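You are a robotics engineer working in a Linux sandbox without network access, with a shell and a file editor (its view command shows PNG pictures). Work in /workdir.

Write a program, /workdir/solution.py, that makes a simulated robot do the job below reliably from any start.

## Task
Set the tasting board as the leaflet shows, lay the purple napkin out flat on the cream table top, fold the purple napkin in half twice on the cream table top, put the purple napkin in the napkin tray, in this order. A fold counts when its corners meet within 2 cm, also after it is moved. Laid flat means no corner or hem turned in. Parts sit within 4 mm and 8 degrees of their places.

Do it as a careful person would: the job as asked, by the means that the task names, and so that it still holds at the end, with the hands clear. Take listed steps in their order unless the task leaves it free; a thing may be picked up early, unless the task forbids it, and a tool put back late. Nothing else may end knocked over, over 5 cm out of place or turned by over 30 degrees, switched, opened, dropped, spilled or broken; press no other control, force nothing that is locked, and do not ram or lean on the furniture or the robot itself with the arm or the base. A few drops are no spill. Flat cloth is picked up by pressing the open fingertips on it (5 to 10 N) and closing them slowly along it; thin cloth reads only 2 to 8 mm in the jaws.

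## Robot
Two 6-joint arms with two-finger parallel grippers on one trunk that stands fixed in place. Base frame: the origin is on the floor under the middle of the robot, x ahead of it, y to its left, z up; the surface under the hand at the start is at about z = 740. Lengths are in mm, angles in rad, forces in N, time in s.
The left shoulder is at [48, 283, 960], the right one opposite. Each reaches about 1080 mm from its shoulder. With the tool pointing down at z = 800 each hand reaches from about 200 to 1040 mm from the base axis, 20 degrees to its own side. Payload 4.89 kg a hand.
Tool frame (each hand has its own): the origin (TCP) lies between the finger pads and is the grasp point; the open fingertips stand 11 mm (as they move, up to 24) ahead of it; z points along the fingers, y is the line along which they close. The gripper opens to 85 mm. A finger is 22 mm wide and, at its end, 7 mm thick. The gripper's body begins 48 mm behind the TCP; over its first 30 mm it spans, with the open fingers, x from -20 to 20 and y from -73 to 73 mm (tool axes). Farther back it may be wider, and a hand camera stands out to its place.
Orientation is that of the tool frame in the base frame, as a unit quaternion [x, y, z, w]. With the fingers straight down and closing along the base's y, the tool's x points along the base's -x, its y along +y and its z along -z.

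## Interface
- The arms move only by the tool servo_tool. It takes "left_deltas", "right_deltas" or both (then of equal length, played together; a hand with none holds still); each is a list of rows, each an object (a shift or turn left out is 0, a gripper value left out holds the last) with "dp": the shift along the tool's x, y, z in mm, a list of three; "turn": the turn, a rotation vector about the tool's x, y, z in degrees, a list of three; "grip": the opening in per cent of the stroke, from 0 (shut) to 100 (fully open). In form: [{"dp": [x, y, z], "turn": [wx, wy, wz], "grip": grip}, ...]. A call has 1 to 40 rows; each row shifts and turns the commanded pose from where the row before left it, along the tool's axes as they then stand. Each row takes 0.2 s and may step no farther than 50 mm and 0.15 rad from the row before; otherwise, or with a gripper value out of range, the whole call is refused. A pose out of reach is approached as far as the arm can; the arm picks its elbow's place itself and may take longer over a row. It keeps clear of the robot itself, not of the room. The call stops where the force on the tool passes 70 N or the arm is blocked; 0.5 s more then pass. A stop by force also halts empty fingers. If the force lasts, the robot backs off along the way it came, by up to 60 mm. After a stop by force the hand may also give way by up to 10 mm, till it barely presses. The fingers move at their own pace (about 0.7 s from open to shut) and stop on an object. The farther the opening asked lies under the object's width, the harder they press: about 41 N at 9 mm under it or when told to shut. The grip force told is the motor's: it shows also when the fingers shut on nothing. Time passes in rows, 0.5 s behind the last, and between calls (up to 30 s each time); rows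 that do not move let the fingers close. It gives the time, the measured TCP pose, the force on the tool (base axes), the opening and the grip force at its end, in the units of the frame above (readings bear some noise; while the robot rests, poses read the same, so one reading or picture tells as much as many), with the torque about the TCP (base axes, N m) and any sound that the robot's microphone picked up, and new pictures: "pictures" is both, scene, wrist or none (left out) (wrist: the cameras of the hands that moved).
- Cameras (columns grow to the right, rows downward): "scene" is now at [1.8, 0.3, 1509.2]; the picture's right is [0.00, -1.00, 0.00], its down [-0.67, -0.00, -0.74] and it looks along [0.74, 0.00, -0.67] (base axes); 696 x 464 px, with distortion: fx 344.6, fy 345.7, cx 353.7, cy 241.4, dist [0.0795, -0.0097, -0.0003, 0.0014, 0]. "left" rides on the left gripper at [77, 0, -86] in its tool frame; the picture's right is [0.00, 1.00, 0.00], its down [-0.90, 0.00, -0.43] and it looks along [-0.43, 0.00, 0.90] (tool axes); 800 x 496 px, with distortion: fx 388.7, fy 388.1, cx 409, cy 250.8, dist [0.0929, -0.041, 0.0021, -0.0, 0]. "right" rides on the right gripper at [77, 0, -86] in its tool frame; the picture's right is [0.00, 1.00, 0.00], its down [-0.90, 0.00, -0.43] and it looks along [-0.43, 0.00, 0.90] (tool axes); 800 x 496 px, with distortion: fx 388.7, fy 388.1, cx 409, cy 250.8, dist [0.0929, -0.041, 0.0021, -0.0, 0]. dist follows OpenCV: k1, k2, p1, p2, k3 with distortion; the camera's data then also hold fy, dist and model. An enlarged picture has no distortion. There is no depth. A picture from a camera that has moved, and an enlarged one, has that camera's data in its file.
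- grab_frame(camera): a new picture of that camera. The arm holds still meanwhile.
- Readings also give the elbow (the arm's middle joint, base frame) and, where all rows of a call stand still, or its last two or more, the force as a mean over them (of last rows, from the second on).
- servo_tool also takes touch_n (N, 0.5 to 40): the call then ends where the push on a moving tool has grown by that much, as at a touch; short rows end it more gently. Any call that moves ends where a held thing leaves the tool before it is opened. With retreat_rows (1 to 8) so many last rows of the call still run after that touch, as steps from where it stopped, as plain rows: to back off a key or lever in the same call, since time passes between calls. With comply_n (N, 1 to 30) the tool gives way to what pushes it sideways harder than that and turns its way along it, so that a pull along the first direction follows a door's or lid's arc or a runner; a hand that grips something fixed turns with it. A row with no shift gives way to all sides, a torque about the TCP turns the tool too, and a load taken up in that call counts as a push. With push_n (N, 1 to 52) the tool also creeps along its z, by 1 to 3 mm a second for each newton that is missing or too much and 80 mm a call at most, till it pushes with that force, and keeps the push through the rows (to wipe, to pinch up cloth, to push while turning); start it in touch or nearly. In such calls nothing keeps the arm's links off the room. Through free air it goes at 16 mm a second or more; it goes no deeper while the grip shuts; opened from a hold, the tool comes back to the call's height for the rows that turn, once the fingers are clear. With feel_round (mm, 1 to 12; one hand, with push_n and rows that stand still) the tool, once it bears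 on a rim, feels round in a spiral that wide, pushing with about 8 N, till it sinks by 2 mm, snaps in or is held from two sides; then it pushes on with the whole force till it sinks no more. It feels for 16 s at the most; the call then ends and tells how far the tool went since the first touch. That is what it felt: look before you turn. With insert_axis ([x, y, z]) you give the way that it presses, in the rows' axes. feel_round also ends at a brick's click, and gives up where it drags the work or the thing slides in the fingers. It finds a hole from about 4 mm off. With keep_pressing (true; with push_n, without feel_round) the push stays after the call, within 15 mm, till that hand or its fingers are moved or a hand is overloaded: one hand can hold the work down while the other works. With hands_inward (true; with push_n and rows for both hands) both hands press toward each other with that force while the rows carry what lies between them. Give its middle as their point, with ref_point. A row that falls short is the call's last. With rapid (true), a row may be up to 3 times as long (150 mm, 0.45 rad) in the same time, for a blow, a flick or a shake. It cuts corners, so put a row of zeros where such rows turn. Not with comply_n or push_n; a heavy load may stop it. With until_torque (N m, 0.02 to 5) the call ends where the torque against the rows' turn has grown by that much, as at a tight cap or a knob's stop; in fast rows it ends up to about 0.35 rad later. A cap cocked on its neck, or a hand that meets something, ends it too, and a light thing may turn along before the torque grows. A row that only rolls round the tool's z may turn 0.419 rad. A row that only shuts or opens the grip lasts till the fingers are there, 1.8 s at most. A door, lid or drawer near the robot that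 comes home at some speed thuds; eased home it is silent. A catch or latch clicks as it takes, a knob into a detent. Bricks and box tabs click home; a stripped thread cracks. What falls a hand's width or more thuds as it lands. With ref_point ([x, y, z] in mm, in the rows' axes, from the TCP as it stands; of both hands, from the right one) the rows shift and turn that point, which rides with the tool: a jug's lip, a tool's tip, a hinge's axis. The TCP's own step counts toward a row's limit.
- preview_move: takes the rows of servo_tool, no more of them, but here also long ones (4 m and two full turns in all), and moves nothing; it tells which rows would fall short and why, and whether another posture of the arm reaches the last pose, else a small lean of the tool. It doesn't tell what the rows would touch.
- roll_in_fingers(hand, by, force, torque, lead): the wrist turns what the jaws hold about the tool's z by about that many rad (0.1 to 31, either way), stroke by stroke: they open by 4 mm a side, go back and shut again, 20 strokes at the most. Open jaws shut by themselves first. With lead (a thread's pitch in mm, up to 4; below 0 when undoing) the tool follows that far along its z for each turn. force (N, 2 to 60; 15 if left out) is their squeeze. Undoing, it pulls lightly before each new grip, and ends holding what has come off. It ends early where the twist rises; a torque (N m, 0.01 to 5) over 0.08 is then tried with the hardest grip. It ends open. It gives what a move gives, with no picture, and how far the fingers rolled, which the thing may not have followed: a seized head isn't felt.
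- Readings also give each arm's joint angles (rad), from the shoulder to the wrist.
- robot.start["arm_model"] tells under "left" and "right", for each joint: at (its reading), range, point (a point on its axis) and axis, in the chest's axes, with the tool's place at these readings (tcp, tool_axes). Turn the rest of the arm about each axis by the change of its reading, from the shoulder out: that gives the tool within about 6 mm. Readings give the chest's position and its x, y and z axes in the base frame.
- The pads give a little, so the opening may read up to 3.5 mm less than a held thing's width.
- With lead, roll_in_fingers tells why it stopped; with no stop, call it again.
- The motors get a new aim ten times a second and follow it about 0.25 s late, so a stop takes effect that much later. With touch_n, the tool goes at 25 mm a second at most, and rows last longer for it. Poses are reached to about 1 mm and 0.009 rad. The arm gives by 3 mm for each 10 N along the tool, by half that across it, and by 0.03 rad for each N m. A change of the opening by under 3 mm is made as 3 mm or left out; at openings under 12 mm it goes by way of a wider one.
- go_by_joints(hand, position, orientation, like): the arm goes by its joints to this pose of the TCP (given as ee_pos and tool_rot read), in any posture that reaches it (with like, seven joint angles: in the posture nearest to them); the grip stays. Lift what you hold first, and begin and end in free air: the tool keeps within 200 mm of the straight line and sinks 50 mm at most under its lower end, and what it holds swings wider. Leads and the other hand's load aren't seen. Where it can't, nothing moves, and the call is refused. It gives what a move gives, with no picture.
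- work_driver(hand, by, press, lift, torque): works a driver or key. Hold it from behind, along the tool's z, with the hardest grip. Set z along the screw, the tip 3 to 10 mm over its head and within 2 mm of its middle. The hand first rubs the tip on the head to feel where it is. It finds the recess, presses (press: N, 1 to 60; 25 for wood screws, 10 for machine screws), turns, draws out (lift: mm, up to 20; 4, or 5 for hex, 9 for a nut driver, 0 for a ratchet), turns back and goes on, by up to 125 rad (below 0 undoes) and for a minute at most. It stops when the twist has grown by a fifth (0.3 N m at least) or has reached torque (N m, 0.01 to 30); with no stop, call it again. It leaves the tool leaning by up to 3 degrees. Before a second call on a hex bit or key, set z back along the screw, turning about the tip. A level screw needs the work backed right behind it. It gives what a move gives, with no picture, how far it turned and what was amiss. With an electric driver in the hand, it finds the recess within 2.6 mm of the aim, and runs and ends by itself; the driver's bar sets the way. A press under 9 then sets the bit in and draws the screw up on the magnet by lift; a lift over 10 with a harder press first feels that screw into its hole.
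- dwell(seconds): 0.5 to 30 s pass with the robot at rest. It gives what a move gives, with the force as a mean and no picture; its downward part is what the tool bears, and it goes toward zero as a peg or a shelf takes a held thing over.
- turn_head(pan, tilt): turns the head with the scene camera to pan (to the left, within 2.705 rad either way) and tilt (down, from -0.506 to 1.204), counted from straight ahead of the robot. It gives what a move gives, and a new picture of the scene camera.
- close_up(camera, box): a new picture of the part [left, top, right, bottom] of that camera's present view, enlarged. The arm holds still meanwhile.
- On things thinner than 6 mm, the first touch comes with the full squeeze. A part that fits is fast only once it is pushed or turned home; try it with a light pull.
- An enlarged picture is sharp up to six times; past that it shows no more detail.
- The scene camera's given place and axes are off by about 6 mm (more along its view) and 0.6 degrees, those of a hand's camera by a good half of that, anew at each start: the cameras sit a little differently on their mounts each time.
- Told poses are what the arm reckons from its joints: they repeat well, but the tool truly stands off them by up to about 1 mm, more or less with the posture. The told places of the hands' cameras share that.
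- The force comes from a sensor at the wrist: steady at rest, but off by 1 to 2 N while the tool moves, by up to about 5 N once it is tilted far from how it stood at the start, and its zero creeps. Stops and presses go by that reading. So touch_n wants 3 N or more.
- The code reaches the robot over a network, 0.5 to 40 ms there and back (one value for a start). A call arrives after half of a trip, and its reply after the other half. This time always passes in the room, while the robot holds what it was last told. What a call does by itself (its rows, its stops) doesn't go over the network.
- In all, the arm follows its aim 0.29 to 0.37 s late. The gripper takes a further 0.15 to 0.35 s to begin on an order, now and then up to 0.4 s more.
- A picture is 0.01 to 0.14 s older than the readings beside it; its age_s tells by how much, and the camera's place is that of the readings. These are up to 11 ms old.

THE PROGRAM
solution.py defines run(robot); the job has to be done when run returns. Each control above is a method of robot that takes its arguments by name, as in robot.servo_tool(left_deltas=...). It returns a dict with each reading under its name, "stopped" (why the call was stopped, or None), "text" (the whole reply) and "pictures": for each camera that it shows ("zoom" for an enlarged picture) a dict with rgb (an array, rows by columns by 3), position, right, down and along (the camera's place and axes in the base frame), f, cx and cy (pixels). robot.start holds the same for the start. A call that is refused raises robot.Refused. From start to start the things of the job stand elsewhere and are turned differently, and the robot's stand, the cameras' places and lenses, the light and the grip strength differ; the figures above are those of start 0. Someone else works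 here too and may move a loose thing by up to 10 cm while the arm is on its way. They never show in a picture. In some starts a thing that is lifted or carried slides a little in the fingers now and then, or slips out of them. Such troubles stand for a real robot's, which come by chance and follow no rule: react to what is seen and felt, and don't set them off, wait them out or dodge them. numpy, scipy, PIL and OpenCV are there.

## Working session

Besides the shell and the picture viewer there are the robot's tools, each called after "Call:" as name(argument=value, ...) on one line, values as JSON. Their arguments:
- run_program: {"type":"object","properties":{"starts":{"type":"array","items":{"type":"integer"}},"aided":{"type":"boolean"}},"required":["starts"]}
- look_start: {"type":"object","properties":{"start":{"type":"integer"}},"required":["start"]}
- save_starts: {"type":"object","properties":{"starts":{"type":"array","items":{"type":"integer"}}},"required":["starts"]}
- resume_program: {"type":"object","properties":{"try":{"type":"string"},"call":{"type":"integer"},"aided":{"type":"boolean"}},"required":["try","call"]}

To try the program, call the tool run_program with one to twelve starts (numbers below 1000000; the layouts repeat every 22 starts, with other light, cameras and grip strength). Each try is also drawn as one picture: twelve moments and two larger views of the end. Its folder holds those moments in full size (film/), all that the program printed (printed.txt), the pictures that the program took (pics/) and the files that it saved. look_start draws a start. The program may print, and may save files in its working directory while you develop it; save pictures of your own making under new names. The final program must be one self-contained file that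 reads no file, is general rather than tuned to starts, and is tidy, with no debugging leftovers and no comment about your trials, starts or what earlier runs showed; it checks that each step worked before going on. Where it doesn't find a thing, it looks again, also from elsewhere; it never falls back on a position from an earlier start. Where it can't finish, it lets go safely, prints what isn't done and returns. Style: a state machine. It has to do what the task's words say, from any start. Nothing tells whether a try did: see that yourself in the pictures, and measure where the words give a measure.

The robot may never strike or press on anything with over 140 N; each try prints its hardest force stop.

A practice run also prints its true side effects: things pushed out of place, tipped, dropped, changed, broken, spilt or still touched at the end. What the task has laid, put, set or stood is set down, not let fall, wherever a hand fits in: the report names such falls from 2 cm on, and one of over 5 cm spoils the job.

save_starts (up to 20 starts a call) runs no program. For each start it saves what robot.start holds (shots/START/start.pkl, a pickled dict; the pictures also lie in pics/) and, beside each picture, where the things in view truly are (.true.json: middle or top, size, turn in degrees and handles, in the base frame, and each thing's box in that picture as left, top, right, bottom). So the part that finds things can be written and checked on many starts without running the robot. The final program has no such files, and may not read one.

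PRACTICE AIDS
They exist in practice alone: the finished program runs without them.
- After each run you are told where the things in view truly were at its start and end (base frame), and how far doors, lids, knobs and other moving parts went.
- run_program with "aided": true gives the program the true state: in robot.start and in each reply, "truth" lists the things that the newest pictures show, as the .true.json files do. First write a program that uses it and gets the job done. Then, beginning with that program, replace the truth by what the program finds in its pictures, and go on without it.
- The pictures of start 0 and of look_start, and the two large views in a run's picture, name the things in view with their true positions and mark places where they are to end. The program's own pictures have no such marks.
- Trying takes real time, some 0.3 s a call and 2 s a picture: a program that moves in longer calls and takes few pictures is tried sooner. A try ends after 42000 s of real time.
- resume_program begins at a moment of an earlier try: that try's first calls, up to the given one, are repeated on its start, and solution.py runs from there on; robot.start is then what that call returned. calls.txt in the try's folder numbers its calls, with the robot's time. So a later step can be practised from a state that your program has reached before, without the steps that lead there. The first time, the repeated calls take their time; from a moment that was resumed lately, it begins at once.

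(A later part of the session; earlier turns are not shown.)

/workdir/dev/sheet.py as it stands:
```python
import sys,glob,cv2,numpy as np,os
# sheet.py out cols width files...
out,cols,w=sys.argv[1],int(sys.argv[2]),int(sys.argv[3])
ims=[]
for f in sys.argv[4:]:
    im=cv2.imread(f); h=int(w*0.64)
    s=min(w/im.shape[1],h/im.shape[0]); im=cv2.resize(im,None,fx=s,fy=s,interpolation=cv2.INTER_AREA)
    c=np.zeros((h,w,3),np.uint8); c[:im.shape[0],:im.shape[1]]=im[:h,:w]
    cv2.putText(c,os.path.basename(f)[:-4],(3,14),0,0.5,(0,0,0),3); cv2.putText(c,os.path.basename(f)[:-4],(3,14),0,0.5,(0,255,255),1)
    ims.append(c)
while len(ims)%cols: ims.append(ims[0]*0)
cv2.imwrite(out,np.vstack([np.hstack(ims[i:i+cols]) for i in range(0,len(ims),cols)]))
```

Call:
run_program(starts=[17,39,61,83,105,127], aided=true)

```text
start 17: the program ran to its end; ended at 33 s after 10 calls; force stops 0; side effects: none; picture: runs/007_start17/film.png
truly, at the start (base frame, mm): tasting board middle [1011.0, -95.0, 751.0], turned 77.0 degrees; tasting cup middle [771.0, -143.0, 759.0], turned 41.0 degrees; name sign middle [864.0, -375.0, 778.0], turned -96.0 degrees; tasting cup middle [661.0, -147.0, 759.0], turned -89.0 degrees; name sign middle [858.0, -434.0, 778.0], turned -96.0 degrees; tasting cup middle [695.0, -418.0, 759.0], turned -67.0 degrees; name sign middle [876.0, -255.0, 778.0], turned -96.0 degrees; tasting cup middle [656.0, -278.0, 759.0], turned 145.0 degrees; name sign middle [870.0, -315.0, 778.0], turned -96.0 degrees; purple napkin middle [732.0, 56.0, 756.0], its own corners [[836.0, 76.0, 741.0], [828.0, -16.0, 741.0], [683.0, -28.0, 742.0], [718.0, 160.0, 741.0]], 35% lying open; cream table top top [860.0, 0.0, 740.0], turned -90.0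 degrees; napkin tray top [768.0, 345.0, 745.0], turned -82.0 degrees; sign holder middle [867.0, -345.0, 748.0], turned -96.0 degrees; napkin tray middle [768.0, 345.0, 750.0], turned -82.0 degrees
truly, at the end (base frame, mm): tasting board middle [1011.0, -95.0, 751.0], turned 77.0 degrees; tasting cup middle [771.0, -143.0, 759.0], turned 41.0 degrees; name sign middle [864.0, -375.0, 778.0], turned -96.0 degrees; tasting cup middle [661.0, -147.0, 759.0], turned -89.0 degrees; name sign middle [858.0, -434.0, 778.0], turned -96.0 degrees; tasting cup middle [695.0, -418.0, 759.0], turned -67.0 degrees; name sign middle [876.0, -255.0, 778.0], turned -96.0 degrees; tasting cup middle [656.0, -278.0, 759.0], turned 145.0 degrees; name sign middle [870.0, -315.0, 778.0], turned -96.0 degrees; purple napkin middle [698.0, 23.0, 744.0], its own corners [[864.0, 117.0, 741.0], [756.0, -125.0, 767.0], [692.0, -78.0, 741.0], [635.0, 191.0, 741.0]], 71% lying open; cream table top top [860.0, 0.0, 740.0], turned -90.0 degrees; napkin tray top [768.0, 345.0, 745.0], turned -82.0 degrees; napkin tray middle [768.0, 345.0, 750.0], turned -82.0 degrees; sign holder middle [867.0, -345.0, 748.0], turned -96.0 degrees

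start 39: the program ran to its end; ended at 37 s after 10 calls; force stops 0; side effects: none; picture: runs/007_start39/film.png
truly, at the start (base frame, mm): tasting board middle [1011.0, -95.0, 751.0], turned 77.0 degrees; tasting cup middle [771.0, -144.0, 759.0], turned 41.0 degrees; name sign middle [864.0, -375.0, 778.0], turned -96.0 degrees; tasting cup middle [661.0, -147.0, 759.0], turned -89.0 degrees; name sign middle [857.0, -435.0, 778.0], turned -96.0 degrees; tasting cup middle [694.0, -418.0, 759.0], turned -67.0 degrees; name sign middle [876.0, -256.0, 778.0], turned -96.0 degrees; tasting cup middle [656.0, -278.0, 759.0], turned 145.0 degrees; name sign middle [870.0, -315.0, 778.0], turned -96.0 degrees; purple napkin middle [732.0, 55.0, 756.0], its own corners [[836.0, 75.0, 741.0], [828.0, -16.0, 741.0], [683.0, -28.0, 742.0], [718.0, 160.0, 741.0]], 35% lying open; cream table top top [860.0, 0.0, 740.0], turned -90.0 degrees; napkin tray top [768.0, 344.0, 745.0], turned -82.0 degrees; sign holder middle [867.0, -345.0, 748.0], turned -96.0 degrees
truly, at the end (base frame, mm): tasting board middle [1011.0, -95.0, 751.0], turned 77.0 degrees; tasting cup middle [771.0, -144.0, 759.0], turned 41.0 degrees; name sign middle [864.0, -375.0, 778.0], turned -96.0 degrees; tasting cup middle [661.0, -147.0, 759.0], turned -89.0 degrees; name sign middle [857.0, -435.0, 778.0], turned -96.0 degrees; tasting cup middle [694.0, -418.0, 759.0], turned -67.0 degrees; name sign middle [876.0, -256.0, 778.0], turned -96.0 degrees; tasting cup middle [656.0, -278.0, 759.0], turned 145.0 degrees; name sign middle [870.0, -315.0, 778.0], turned -96.0 degrees; purple napkin middle [682.0, 14.0, 745.0], its own corners [[853.0, 103.0, 741.0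], [757.0, -93.0, 747.0], [620.0, -44.0, 742.0], [610.0, 185.0, 740.0]], 75% lying open; cream table top top [860.0, 0.0, 740.0], turned -90.0 degrees; napkin tray top [768.0, 344.0, 745.0], turned -82.0 degrees; napkin tray middle [768.0, 344.0, 750.0], turned -82.0 degrees; sign holder middle [867.0, -345.0, 748.0], turned -96.0 degrees

start 61: the program ran to its end; ended at 108 s after 36 calls; force stops 0; side effects: none; picture: runs/007_start61/film.png
truly, at the start (base frame, mm): tasting board middle [1011.0, -95.0, 751.0], turned 77.0 degrees; tasting cup middle [771.0, -144.0, 759.0], turned 41.0 degrees; name sign middle [864.0, -375.0, 778.0], turned -96.0 degrees; tasting cup middle [661.0, -147.0, 759.0], turned -89.0 degrees; name sign middle [857.0, -435.0, 778.0], turned -96.0 degrees; tasting cup middle [694.0, -418.0, 759.0], turned -67.0 degrees; name sign middle [876.0, -256.0, 778.0], turned -96.0 degrees; tasting cup middle [656.0, -278.0, 759.0], turned 145.0 degrees; name sign middle [870.0, -315.0, 778.0], turned -96.0 degrees; purple napkin middle [732.0, 55.0, 756.0], its own corners [[836.0, 75.0, 741.0], [828.0, -16.0, 741.0], [683.0, -28.0, 742.0], [718.0, 160.0, 741.0]], 35% lying open; cream table top top [860.0, 0.0, 740.0], turned -90.0 degrees; napkin tray top [768.0, 344.0, 745.0], turned -82.0 degrees; sign holder middle [867.0, -345.0, 748.0], turned -96.0 degrees
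truly, at the end (base frame, mm): tasting board middle [1011.0, -95.0, 751.0], turned 77.0 degrees; tasting cup middle [771.0, -144.0, 759.0], turned 41.0 degrees; name sign middle [864.0, -375.0, 778.0], turned -96.0 degrees; tasting cup middle [661.0, -147.0, 759.0], turned -89.0 degrees; name sign middle [857.0, -435.0, 778.0], turned -96.0 degrees; tasting cup middle [694.0, -418.0, 759.0], turned -67.0 degrees; name sign middle [876.0, -256.0, 778.0], turned -96.0 degrees; tasting cup middle [656.0, -278.0, 759.0], turned 145.0 degrees; name sign middle [870.0, -315.0, 778.0], turned -96.0 degrees; purple napkin middle [792.0, -20.0, 748.0], its own corners [[822.0, 33.0, 752.0], [861.0, -69.0, 741.0], [832.0, -93.0, 749.0], [815.0, -46.0, 755.0]], 20% lying open; cream table top top [860.0, 0.0, 740.0], turned -90.0 degrees; napkin tray top [768.0, 344.0, 745.0], turned -82.0 degrees; sign holder middle [867.0, -345.0, 748.0], turned -96.0 degrees; napkin tray middle [768.0, 344.0, 750.0], turned -82.0 degrees

start 83: the program ran to its end; ended at 81 s after 24 calls; force stops 0; side effects: none; picture: runs/007_start83/film.png
truly, at the start (base frame, mm): tasting board middle [1011.0, -95.0, 751.0], turned 77.0 degrees; tasting cup middle [771.0, -144.0, 759.0], turned 41.0 degrees; name sign middle [864.0, -375.0, 778.0], turned -96.0 degrees; tasting cup middle [661.0, -147.0, 759.0], turned -89.0 degrees; name sign middle [857.0, -435.0, 778.0], turned -96.0 degrees; tasting cup middle [694.0, -418.0, 759.0], turned -67.0 degrees; name sign middle [876.0, -256.0, 778.0], turned -96.0 degrees; tasting cup middle [656.0, -278.0, 759.0], turned 145.0 degrees; name sign middle [870.0, -315.0, 778.0], turned -96.0 degrees; purple napkin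 middle [732.0, 55.0, 756.0], its own corners [[836.0, 75.0, 741.0], [828.0, -16.0, 741.0], [683.0, -28.0, 742.0], [718.0, 160.0, 741.0]], 35% lying open; cream table top top [860.0, 0.0, 740.0], turned -90.0 degrees; napkin tray top [768.0, 344.0, 745.0], turned -82.0 degrees; sign holder middle [867.0, -345.0, 748.0], turned -96.0 degrees; napkin tray middle [768.0, 344.0, 750.0], turned -82.0 degrees
truly, at the end (base frame, mm): tasting board middle [1011.0, -95.0, 751.0], turned 77.0 degrees; tasting cup middle [771.0, -144.0, 759.0], turned 41.0 degrees; name sign middle [864.0, -375.0, 778.0], turned -96.0 degrees; tasting cup middle [661.0, -147.0, 759.0], turned -89.0 degrees; name sign middle [857.0, -435.0, 778.0], turned -96.0 degrees; tasting cup middle [694.0, -418.0, 759.0], turned -67.0 degrees; name sign middle [876.0, -256.0, 778.0], turned -96.0 degrees; tasting cup middle [656.0, -278.0, 759.0], turned 145.0 degrees; name sign middle [870.0, -315.0, 778.0], turned -96.0 degrees; purple napkin middle [786.0, -12.0, 748.0], its own corners [[766.0, 4.0, 750.0], [813.0, -70.0, 741.0], [788.0, -77.0, 751.0], [782.0, -34.0, 774.0]], 19% lying open; cream table top top [860.0, 0.0, 740.0], turned -90.0 degrees; napkin tray top [768.0, 344.0, 745.0], turned -82.0 degrees; sign holder middle [867.0, -345.0, 748.0], turned -96.0 degrees; napkin tray middle [768.0, 344.0, 750.0], turned -82.0 degrees

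start 105: the program ran to its end; ended at 81 s after 24 calls; force stops 0; side effects: none; picture: runs/007_start105/film.png
truly, at the start (base frame, mm): tasting board middle [1011.0, -95.0, 751.0], turned 77.0 degrees; tasting cup middle [771.0, -143.0, 759.0], turned 41.0 degrees; name sign middle [864.0, -375.0, 778.0], turned -96.0 degrees; tasting cup middle [661.0, -147.0, 759.0], turned -89.0 degrees; name sign middle [858.0, -434.0, 778.0], turned -96.0 degrees; tasting cup middle [695.0, -418.0, 759.0], turned -67.0 degrees; name sign middle [876.0, -255.0, 778.0], turned -96.0 degrees; tasting cup middle [656.0, -278.0, 759.0], turned 145.0 degrees; name sign middle [870.0, -315.0, 778.0], turned -96.0 degrees; purple napkin middle [732.0, 56.0, 756.0], its own corners [[836.0, 76.0, 741.0], [828.0, -16.0, 741.0], [683.0, -28.0, 742.0], [718.0, 160.0, 741.0]], 35% lying open; cream table top top [860.0, 0.0, 740.0], turned -90.0 degrees; napkin tray top [768.0, 345.0, 745.0], turned -82.0 degrees; napkin tray middle [768.0, 345.0, 750.0], turned -82.0 degrees
truly, at the end (base frame, mm): tasting board middle [1011.0, -95.0, 751.0], turned 77.0 degrees; tasting cup middle [771.0, -143.0, 759.0], turned 41.0 degrees; name sign middle [864.0, -375.0, 778.0], turned -96.0 degrees; tasting cup middle [661.0, -147.0, 759.0], turned -89.0 degrees; name sign middle [858.0, -434.0, 778.0], turned -96.0 degrees; tasting cup middle [695.0, -418.0, 759.0], turned -67.0 degrees; name sign middle [876.0, -255.0, 778.0], turned -96.0 degrees; tasting cup middle [656.0, -278.0, 759.0], turned 145.0 degrees; name sign middle [870.0, -315.0, 778.0], turned -96.0 degrees; purple napkin middle [790.0, 68.0, 745.0], its own corners [[925.0, 164.0, 741.0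], [812.0, -77.0, 741.0], [655.0, -10.0, 741.0], [843.0, 165.0, 747.0]], 52% lying open; cream table top top [860.0, 0.0, 740.0], turned -90.0 degrees; napkin tray top [768.0, 345.0, 745.0], turned -82.0 degrees; sign holder middle [867.0, -345.0, 748.0], turned -96.0 degrees; napkin tray middle [768.0, 345.0, 750.0], turned -82.0 degrees

start 127: the program ran to its end; ended at 93 s after 24 calls; force stops 0; side effects: none; picture: runs/007_start127/film.png
truly, at the start (base frame, mm): tasting board middle [1011.0, -95.0, 751.0], turned 77.0 degrees; tasting cup middle [771.0, -144.0, 759.0], turned 41.0 degrees; name sign middle [864.0, -375.0, 778.0], turned -96.0 degrees; tasting cup middle [661.0, -147.0, 759.0], turned -89.0 degrees; name sign middle [857.0, -435.0, 778.0], turned -96.0 degrees; tasting cup middle [694.0, -418.0, 759.0], turned -67.0 degrees; name sign middle [876.0, -256.0, 778.0], turned -96.0 degrees; tasting cup middle [656.0, -278.0, 759.0], turned 145.0 degrees; name sign middle [870.0, -315.0, 778.0], turned -96.0 degrees; purple napkin middle [732.0, 55.0, 756.0], its own corners [[836.0, 75.0, 741.0], [828.0, -16.0, 741.0], [683.0, -28.0, 742.0], [718.0, 160.0, 741.0]], 35% lying open; cream table top top [860.0, 0.0, 740.0], turned -90.0 degrees; napkin tray top [768.0, 344.0, 745.0], turned -82.0 degrees; napkin tray middle [768.0, 344.0, 750.0], turned -82.0 degrees
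truly, at the end (base frame, mm): tasting board middle [1011.0, -95.0, 751.0], turned 77.0 degrees; tasting cup middle [771.0, -144.0, 759.0], turned 41.0 degrees; name sign middle [864.0, -375.0, 778.0], turned -96.0 degrees; tasting cup middle [661.0, -147.0, 759.0], turned -89.0 degrees; name sign middle [857.0, -435.0, 778.0], turned -96.0 degrees; tasting cup middle [694.0, -418.0, 759.0], turned -67.0 degrees; name sign middle [876.0, -256.0, 778.0], turned -96.0 degrees; tasting cup middle [656.0, -278.0, 759.0], turned 145.0 degrees; name sign middle [870.0, -315.0, 778.0], turned -96.0 degrees; purple napkin middle [810.0, 36.0, 747.0], its own corners [[927.0, 187.0, 741.0], [803.0, -70.0, 741.0], [784.0, -64.0, 746.0], [792.0, -23.0, 760.0]], 33% lying open; cream table top top [860.0, 0.0, 740.0], turned -90.0 degrees; napkin tray top [768.0, 344.0, 745.0], turned -82.0 degrees; sign holder middle [867.0, -345.0, 748.0], turned -96.0 degrees; napkin tray middle [768.0, 344.0, 750.0], turned -82.0 degrees
```

```bash
cd /workdir; for d in runs/007*; do echo $d; cat $d/log.txt | sed 's/\.0\b//g' | grep -E 'begin|end|VAR|NAP (fl|fo|st|la)|held'; done
```

```text
runs/007_start105
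begin 02:01:56
   NAP start ([[836, 76, 741], [828, -16, 741], [683, -28, 742], [718, 160, 741]], 0.35, 802)
VAR 2 5 18
   NAP stretched ([[777, 203, 753], [747, -72, 756], [750, -85, 1020], [749, 195, 1020]], 0.11, 1033)
   NAP laid ([[882, 182, 743], [821, -82, 741], [634, -81, 744], [634, 192, 744]], 0.81, 761)
   NAP flat ([[882, 182, 744], [821, -82, 741], [626, -87, 741], [609, 202, 741]], 0.84, 760)
   NAP folded ([[912, 169, 741], [813, -74, 741], [660, -14, 741], [845, 161, 742]], 0.51, 767)
   NAP fold1 ([[928, 155, 742], [813, -75, 741], [659, -14, 741], [847, 168, 743]], 0.51, 765)
   NAP folded ([[924, 163, 741], [812, -77, 741], [653, -15, 741], [842, 165, 743]], 0.52, 763)
   NAP fold2 ([[925, 164, 741], [812, -77, 741], [655, -10, 741], [843, 165, 747]], 0.52, 765)
end 02:14:39
runs/007_start127
begin 02:01:55
   NAP start ([[836, 75, 741], [828, -16, 741], [683, -28, 742], [718, 160, 741]], 0.35, 802)
VAR 8 5 18
   NAP stretched ([[771, 200, 754], [738, -73, 757], [750, -85, 1021], [748, 195, 1021]], 0.1, 1035)
   NAP laid ([[891, 189, 744], [824, -80, 741], [633, -82, 745], [633, 192, 745]], 0.85, 760)
   NAP flat ([[892, 188, 743], [824, -80, 741], [611, -93, 741], [606, 201, 741]], 0.88, 759)
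   NAP folded ([[938, 182, 741], [801, -67, 740], [812, -66, 747], [872, 182, 744]], 0.43, 760)
   NAP fold1 ([[938, 182, 741], [801, -68, 741], [802, -71, 750], [863, 191, 742]], 0.43, 764)
   NAP folded ([[924, 187, 741], [803, -70, 741], [784, -64, 746], [782, -27, 756]], 0.32, 783)
   NAP fold2 ([[927, 187, 741], [803, -70, 741], [784, -64, 746], [792, -23, 760]], 0.33, 780)
end 02:18:09
runs/007_start17
begin 02:01:49
   NAP start ([[836, 76, 741], [828, -16, 741], [683, -28, 742], [718, 160, 741]], 0.35, 802)
VAR 8 5 28
   NAP stretched ([[758, 91, 793], [741, -132, 889], [717, -76, 923], [748, 192, 1006]], 0.2, 1033)
   NAP laid ([[865, 116, 741], [757, -125, 767], [693, -78, 741], [642, 185, 741]], 0.7, 767)
   NAP flat ([[864, 117, 741], [756, -125, 767], [692, -78, 741], [635, 191, 741]], 0.71, 767)
runs/007_start39
begin 02:01:57
   NAP start ([[836, 75, 741], [828, -16, 741], [683, -28, 742], [718, 160, 741]], 0.35, 802)
VAR 8 9 28
   NAP stretched ([[765, 85, 824], [802, -115, 908], [738, -53, 946], [748, 195, 1016]], 0.24, 1033)
   NAP laid ([[849, 103, 741], [747, -93, 759], [622, -42, 740], [633, 192, 742]], 0.68, 766)
   NAP flat ([[853, 103, 741], [757, -93, 747], [620, -44, 742], [610, 185, 740]], 0.75, 766)
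runs/007_start61
begin 02:01:59
   NAP start ([[836, 75, 741], [828, -16, 741], [683, -28, 742], [718, 160, 741]], 0.35, 802)
VAR 2 5 28
   NAP stretched ([[779, 191, 769], [732, -75, 776], [732, -88, 1010], [745, 197, 1008]], 0.1, 1033)
   NAP laid ([[879, 196, 741], [861, -91, 741], [608, -77, 748], [622, 192, 741]], 0.87, 756)
   NAP flat ([[878, 197, 741], [858, -91, 741], [597, -78, 747], [614, 194, 741]], 0.86, 763)
   NAP folded ([[905, 204, 741], [850, -73, 740], [838, -80, 741], [852, 180, 746]], 0.37, 766)
   NAP fold1 ([[912, 198, 741], [850, -73, 741], [814, -79, 748], [856, 185, 742]], 0.36, 769)
   NAP folded ([[820, 21, 772], [861, -69, 741], [833, -93, 748], [812, -48, 750]], 0.18, 785)
   NAP fold2 ([[822, 33, 752], [861, -69, 741], [832, -93, 749], [815, -46, 755]], 0.2, 781)
end 02:21:47
runs/007_start83
begin 02:01:56
   NAP start ([[836, 75, 741], [828, -16, 741], [683, -28, 742], [718, 160, 741]], 0.35, 802)
VAR 2 9 18
   NAP stretched ([[773, 198, 751], [732, -72, 756], [747, -83, 1017], [749, 196, 1019]], 0.09, 1032)
   NAP laid ([[870, 187, 741], [825, -81, 741], [632, -80, 742], [634, 193, 744]], 0.8, 765)
   NAP flat ([[870, 187, 741], [826, -81, 741], [610, -90, 741], [611, 201, 741]], 0.84, 765)
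   NAP folded ([[887, 191, 740], [809, -79, 740], [815, -69, 748], [855, 177, 746]], 0.38, 759)
   NAP fold1 ([[888, 188, 742], [812, -78, 741], [796, -80, 748], [850, 188, 743]], 0.38, 761)
   NAP folded ([[761, 3, 749], [814, -69, 741], [790, -77, 749], [780, -36, 780]], 0.18, 791)
   NAP fold2 ([[766, 4, 750], [813, -70, 741], [788, -77, 751], [782, -34, 774]], 0.19, 787)
end 02:17:36
```

```bash
cd /workdir; ls runs/007_start127/pics/*.png | xargs -n1 basename | tr '\n' ' '; cat runs/007_start127/log.txt | sed 's/\.0\b//g' | cut -c1-170 | sed -n 4,22p; python3 dev/sheet.py pics/a.png 4 480 $(ls runs/007_start127/pics/*.png | grep -v 000_ | head -16)
```

```text
000_left.png 000_right.png 000_scene.png 003_left.png 003_right.png 008_scene.png 009_scene.png 012_left.png 012_right.png 015_left.png 015_right.png 018_left.png 018_right.png 022_left.png 022_right.png 025_left.png 028_left.png 028_scene.png 031_left.png 031_right.png    NAP  ([[836, 75, 741], [828, -16, 741], [683, -28, 742], [718, 160, 741]], 0.35, 802)
side 1 {'left': np.float64(-172.40535663140855), 'right': np.float64(149.44403572449224)} {'left': np.float64(-135), 'right': np.float64(135)}
t 5.3 w 21 l [721, 142.1, 772.4] F[-0.1, 0.3, -0.4] w36.3 g0 r [691.4, -11.7, 772.6] F[0.4, -0.5, 0] w35.7 g0  
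t 20.6 w 248 l [721.4, 141.8, 765] F[-1.1, 0.4, 6.4] w1.7 g28 r [691.5, -11.7, 765.8] F[0.7, -0.2, 3.8] w1.7 g28  
t 22.1 w 272 l [720.6, 142.4, 792] F[0.3, 0.4, -0.9] w1.7 g28 r [691.3, -12.4, 793.2] F[-0.2, -0.5, -0.8] w1.7 g28  
   NAP pinched ([[836, 75, 741], [829, -16, 741], [690, -12, 768], [719, 142, 767]], 0.35, 800)
t 24.4 w 303 l [749.4, 134.5, 1045.7] F[0.1, -0.2, -0.8] w1.7 g28 r [750.2, -23.7, 1045.7] F[-0.4, -0.5, -0.5] w1.7 g27  
t 25.2 w 315 l [749.4, 165.2, 1045.3] F[-0.5, -0.1, -0.5] w1.7 g28 r [749.9, -55, 1045.4] F[0.2, -0.1, -0.7] w1.7 g28  
t 28.3 w 352 l [749.6, 196.3, 1045.5] F[0.2, -0.1, -0.6] w1.7 g28 r [750.5, -85.8, 1045.6] F[0, -0.2, -0.4] w1.7 g28  
   NAP stretched ([[771, 200, 754], [738, -73, 757], [750, -85, 1021], [748, 195, 1021]], 0.1, 1035)
t 33.4 w 421 l [634.3, 192.9, 769.4] F[0.2, 0.8, 0.3] w1.7 g27 r [634.8, -82.9, 770] F[0.1, -0.7, 0.7] w1.7 g28  
   NAP laid ([[891, 189, 744], [824, -80, 741], [633, -82, 745], [633, 192, 745]], 0.85, 760)
t 36.3 w 453 l [634.3, 192.9, 769.5] F[0.3, 0.7, 0.4] w39.7 g0 r [634.6, -82.9, 770] F[0, -0.5, 0.4] w40.7 g0  
t 37.5 w 461 l [634.8, 192.7, 839.9] F[0.1, -0.1, -0.7] w39.7 g0 r [634.8, -82.8, 840.2] F[0.2, 0, -0.3] w40.7 g0  
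t 41.6 w 473 l [689.5, 56.2, 1001.2] F[0.1, 0.5, -0.7] w85.3 g0 r [560.9, -380.6, 1002.4] F[0.5, -0.8, -0.4] w85.3 g0  
   NAP flat ([[892, 188, 743], [824, -80, 741], [611, -93, 741], [606, 201, 741]], 0.88, 759)
t 46.1 w 486 l [617.3, 188.6, 774.8] F[0.1, 0.7, 0.5] w36.8 g0 r [622.4, -79.7, 774.9] F[0.3, -0.6, 0.4] w36.8 g0  
t 58 w 644 l [617.9, 187.4, 765.3] F[-0.3, -2.2, 5.3] w2.1 g28 r [623.1, -78.7, 765.9] F[-0.4, 1.2, 4.4] w2.7 g4  
t 59.5 w 664 l [616.6, 188.4, 793.4] F[0, -2.5, -0.2] w2.1 g28 r [622.5, -79.9, 793.1] F[-0.1, 2.1, 0] w2.7 g4  
```

View /workdir/pics/a.png

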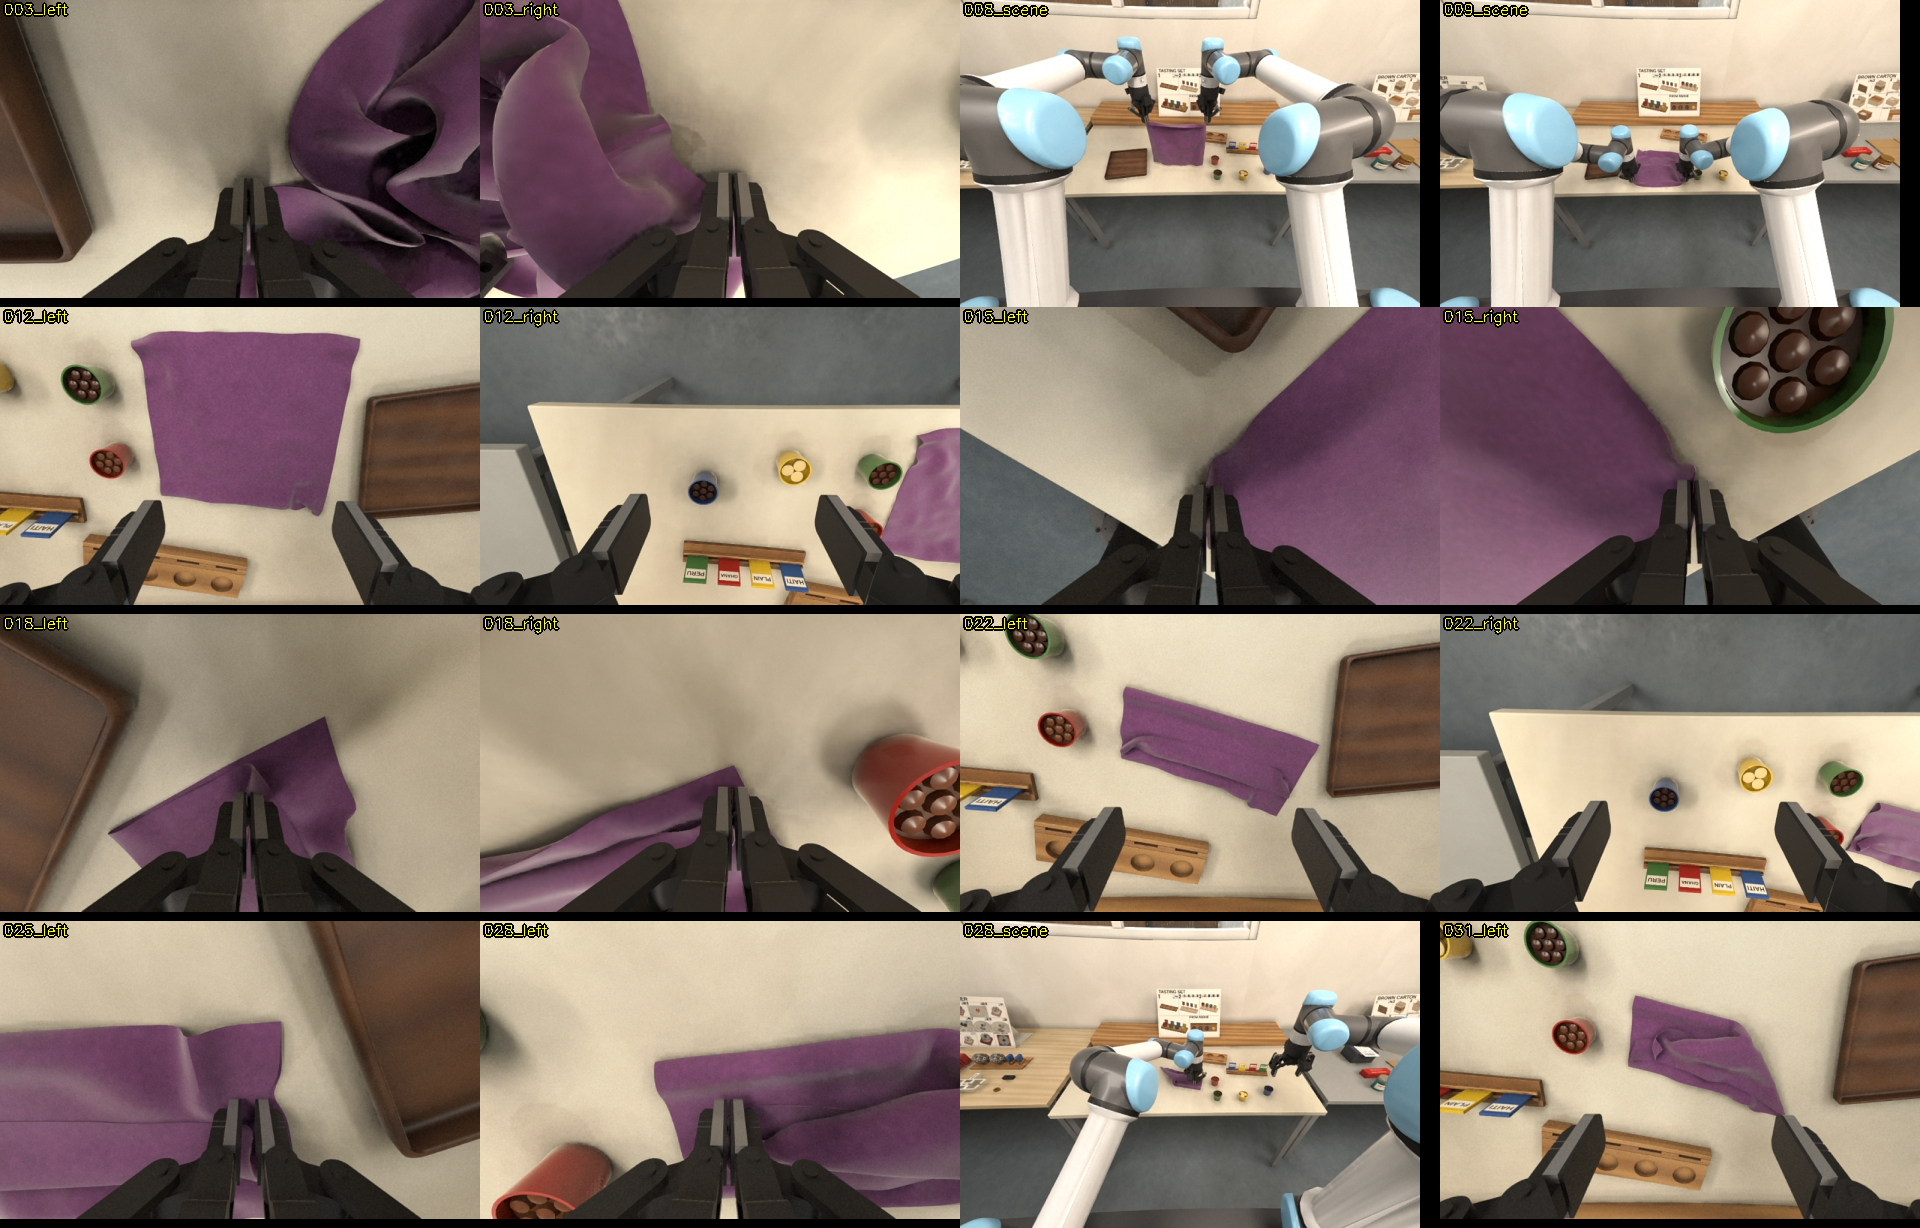

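```bash
cd /workdir; ls; ls dev runs shots; wc -l dev/*.py; cat dev/geo.py dev/base1.py
```

```text
dev
pics
runs
shots
solution.py
start0
dev:
base0.py
base1.py
cl1.py
geo.py
layouts.py
sheet.py

runs:
002_start0
003_start0
004_start0
005_start1
005_start10
005_start14
005_start17
006_start17
006_start18
006_start5
007_start105
007_start127
007_start17
007_start39
007_start61
007_start83

shots:
0
1
10
11
12
13
14
15
16
17
18
19
2
3
4
5
6
7
8
9
   43 dev/base0.py
   78 dev/base1.py
   60 dev/cl1.py
   22 dev/geo.py
   24 dev/layouts.py
   12 dev/sheet.py
  239 total
import numpy as np, cv2, json
class Cam:
    def __init__(s,d,rgb=None):
        s.p=np.array(d['position'],float); s.R=np.array([d['right'],d['down'],d['along']],float)
        s.K=np.array([[d['f'],0,d['cx']],[0,d.get('fy',d['f']),d['cy']],[0,0,1.]]); s.dist=np.array(d.get('dist',np.zeros(5)),float); s.rgb=d.get('rgb',rgb)
    def px(s,P):
        P=np.asarray(P,float); q=(P.reshape(-1,3)-s.p)@s.R.T
        x,y=q[:,0]/q[:,2],q[:,1]/q[:,2]; k1,k2,p1,p2,k3=s.dist; r2=x*x+y*y; g=1+k1*r2+k2*r2**2+k3*r2**3
        u=x*g+2*p1*x*y+p2*(r2+2*x*x); v=y*g+p1*(r2+2*y*y)+2*p2*x*y
        return np.stack([u*s.K[0,0]+s.K[0,2],v*s.K[1,1]+s.K[1,2]],-1).reshape(P.shape[:-1]+(2,))
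    def at(s,uv,z):
        n=cv2.undistortPoints(np.array(uv,float).reshape(-1,1,2),s.K,s.dist).reshape(-1,2)
        d=np.c_[n,np.ones(len(n))]@s.R
        return s.p+d*((z-s.p[2])/d[:,2])[:,None]
def load(path):
    return Cam(json.load(open(path+'.json')),cv2.imread(path+'.png')[:,:,::-1].copy())
def ortho(c,centre,yaw,w,h,z,res=0.25):
    a=np.radians(yaw); ex=np.array([np.cos(a),np.sin(a)]); ey=np.array([-ex[1],ex[0]])
    u,v=np.meshgrid(np.arange(-w/2,w/2,res),np.arange(h/2,-h/2,-res))
    P=np.dstack([centre[0]+u*ex[0]+v*ey[0],centre[1]+u*ex[1]+v*ey[1],np.full(u.shape,z)])
    m=c.px(P).astype(np.float32)
    return cv2.remap(c.rgb,m[...,0],m[...,1],cv2.INTER_CUBIC)
import time
import numpy as np, cv2
from scipy.spatial.transform import Rotation as Rot
DOWN = Rot.from_quat([0,1,0,0])
SH={'left':np.array([60,420.]),'right':np.array([60,-420.])}
T0=time.time()
LOG=open('log.txt','w')
def log(*a): print(*a,file=LOG,flush=True)
log('begin',time.strftime('%H:%M:%S'))
def unit(v): v=np.asarray(v,float); return v/np.linalg.norm(v)
def az(v): return np.degrees(np.arctan2(v[1],v[0]))
def wrap(a,m=360): return (a+m/2)%m-m/2
def down(yaw=0.0,tilt=0.0,toward=None):
    t=np.radians(yaw if toward is None else toward)
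    return Rot.from_rotvec(np.radians(tilt)*np.array([np.sin(t),-np.cos(t),0]))*Rot.from_euler('z',yaw,degrees=True)*DOWN
def need_tilt(h,p):
    d=np.linalg.norm(np.asarray(p)[:2]-SH[h])
    for t in range(0,60):
        a=np.radians(t)
        if np.hypot(d-242*np.sin(a)-100*np.cos(a),p[2]+242*np.cos(a)-100*np.sin(a)-960)<805: break
    return t
def reach(h,p,yaw): return down(yaw,need_tilt(h,p),az(np.asarray(p)[:2]-SH[h]))
class Bot:
    def __init__(s,robot):
        s.r=robot; s.last=robot.start; s.cmd={h:s.pose(h) for h in SH}
    def pose(s,h): return np.array(s.last[h+'_ee_pos']),Rot.from_quat(s.last[h+'_tool_rot'])
    def call(s,rows,**kw):
        s.last=s.r.servo_tool(**{h+'_deltas':r for h,r in rows.items()},**kw)
        L=s.last
        log('t %.1f w %.0f'%(L['time_s'],time.time()-T0),*['%s %s F%s w%.1f g%.0f'%(h[0],L[h+'_ee_pos'],L[h+'_force'],L[h+'_grip_width'],L[h+'_grasp_force']) for h in rows],(L['stopped'] or '')[:50],[l[:120] for l in L['text'].split('\n') if 'reach' in l or 'clear' in l or 'short' in l] or '')
        return L
    def go(s,paths,step=48,grip=None,**kw):
        """paths: hand -> list of (p,R)"""
        rows={h:[] for h in paths}
        for k in range(len(next(iter(paths.values())))):
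            n=1; tg={}
            for h in paths:
                p0,R0=s.cmd[h]; p1,R1=paths[h][k]; p1=np.array(p1,float); R1=R0 if R1 is None else R1
                rv=(R0.inv()*R1).as_rotvec(); tg[h]=(p1,R1,rv)
                n=max(n,int(np.ceil(max(np.linalg.norm(p1-p0)/step,np.linalg.norm(rv)/0.145))))
            for h in paths:
                p0,R0=s.cmd[h]; p1,R1,rv=tg[h]
                for i in range(n):
                    row={'dp':(R0*Rot.from_rotvec(rv*i/n)).inv().apply((p1-p0)/n).tolist(),'turn':np.degrees(rv/n).tolist()}
                    if grip is not None: row['grip']=grip/0.85
                    rows[h].append(row)
                s.cmd[h]=(p1,R1)
        N=len(next(iter(rows.values())))
        for i in range(0,N,40):
            k=dict(kw)
            if i+40<N: k.pop('pictures',None)
            s.call({h:r[i:i+40] for h,r in rows.items()},**k)
        for h in paths:
            p,R=s.pose(h)
            if np.linalg.norm(p-s.cmd[h][0])>3 or (R.inv()*s.cmd[h][1]).magnitude()>0.03: s.cmd[h]=(p,R)
        return s.last
    def move(s,h,p,R=None,**kw): return s.go({h:[(p,R)]},**kw)
    def truth(s,name):
        for t in s.last.get('truth',[]):
            if t['name']==name: return t
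    def nap(s,tag=''):
        t=s.truth('purple napkin'); log('   NAP',tag,t and (t['own_corners'],t['lies_open'],t['top_z'])); return t and np.array(t['own_corners'])
    def pinch(s,spots,op=34,push=7,n=6,zc=741):
        """spots: hand -> (xy, yaw)"""
        paths={}
        for h,(xy,yaw) in spots.items():
            R=reach(h,[xy[0],xy[1],830],yaw); a=R.apply([0,0,1]); tip=np.array([xy[0],xy[1],zc])
            paths[h]=[(tip-24*a+[0,0,75],R),(tip-24*a+[0,0,8],R)]
        s.go(paths,grip=op)
        n=s.n; push=s.push
        s.call({h:[{}]*4+[{'dp':[0.02*(-1)**i,0,0],'grip':op/.85*(1-(i+1)/n)} for i in range(n)]+[{'dp':[0.02*(-1)**i,0,0]} for i in range(4)] for h in spots},push_n=push,pictures='wrist')
        for h in spots:
            p,R=s.pose(h); s.cmd[h]=(p+s.cmd[h][1].apply([0,0,4]),s.cmd[h][1])
        s.go({h:[(s.cmd[h][0]+[0,0,8],None),(s.cmd[h][0]+[0,0,30],None)] for h in spots},step=8)
        return {h:s.last[h+'_grip_width']>0.4 for h in spots}
    def release(s,hands,op=40,up=70):
        s.call({h:[{'dp':[0,0,-.1],'grip':op/.85*(i+1)/3} for i in range(3)]+[{}] for h in hands})
        s.go({h:[(s.cmd[h][0]+[0,0,20],None),(s.cmd[h][0]+[0,0,up],None)] for h in hands},step=25)
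```

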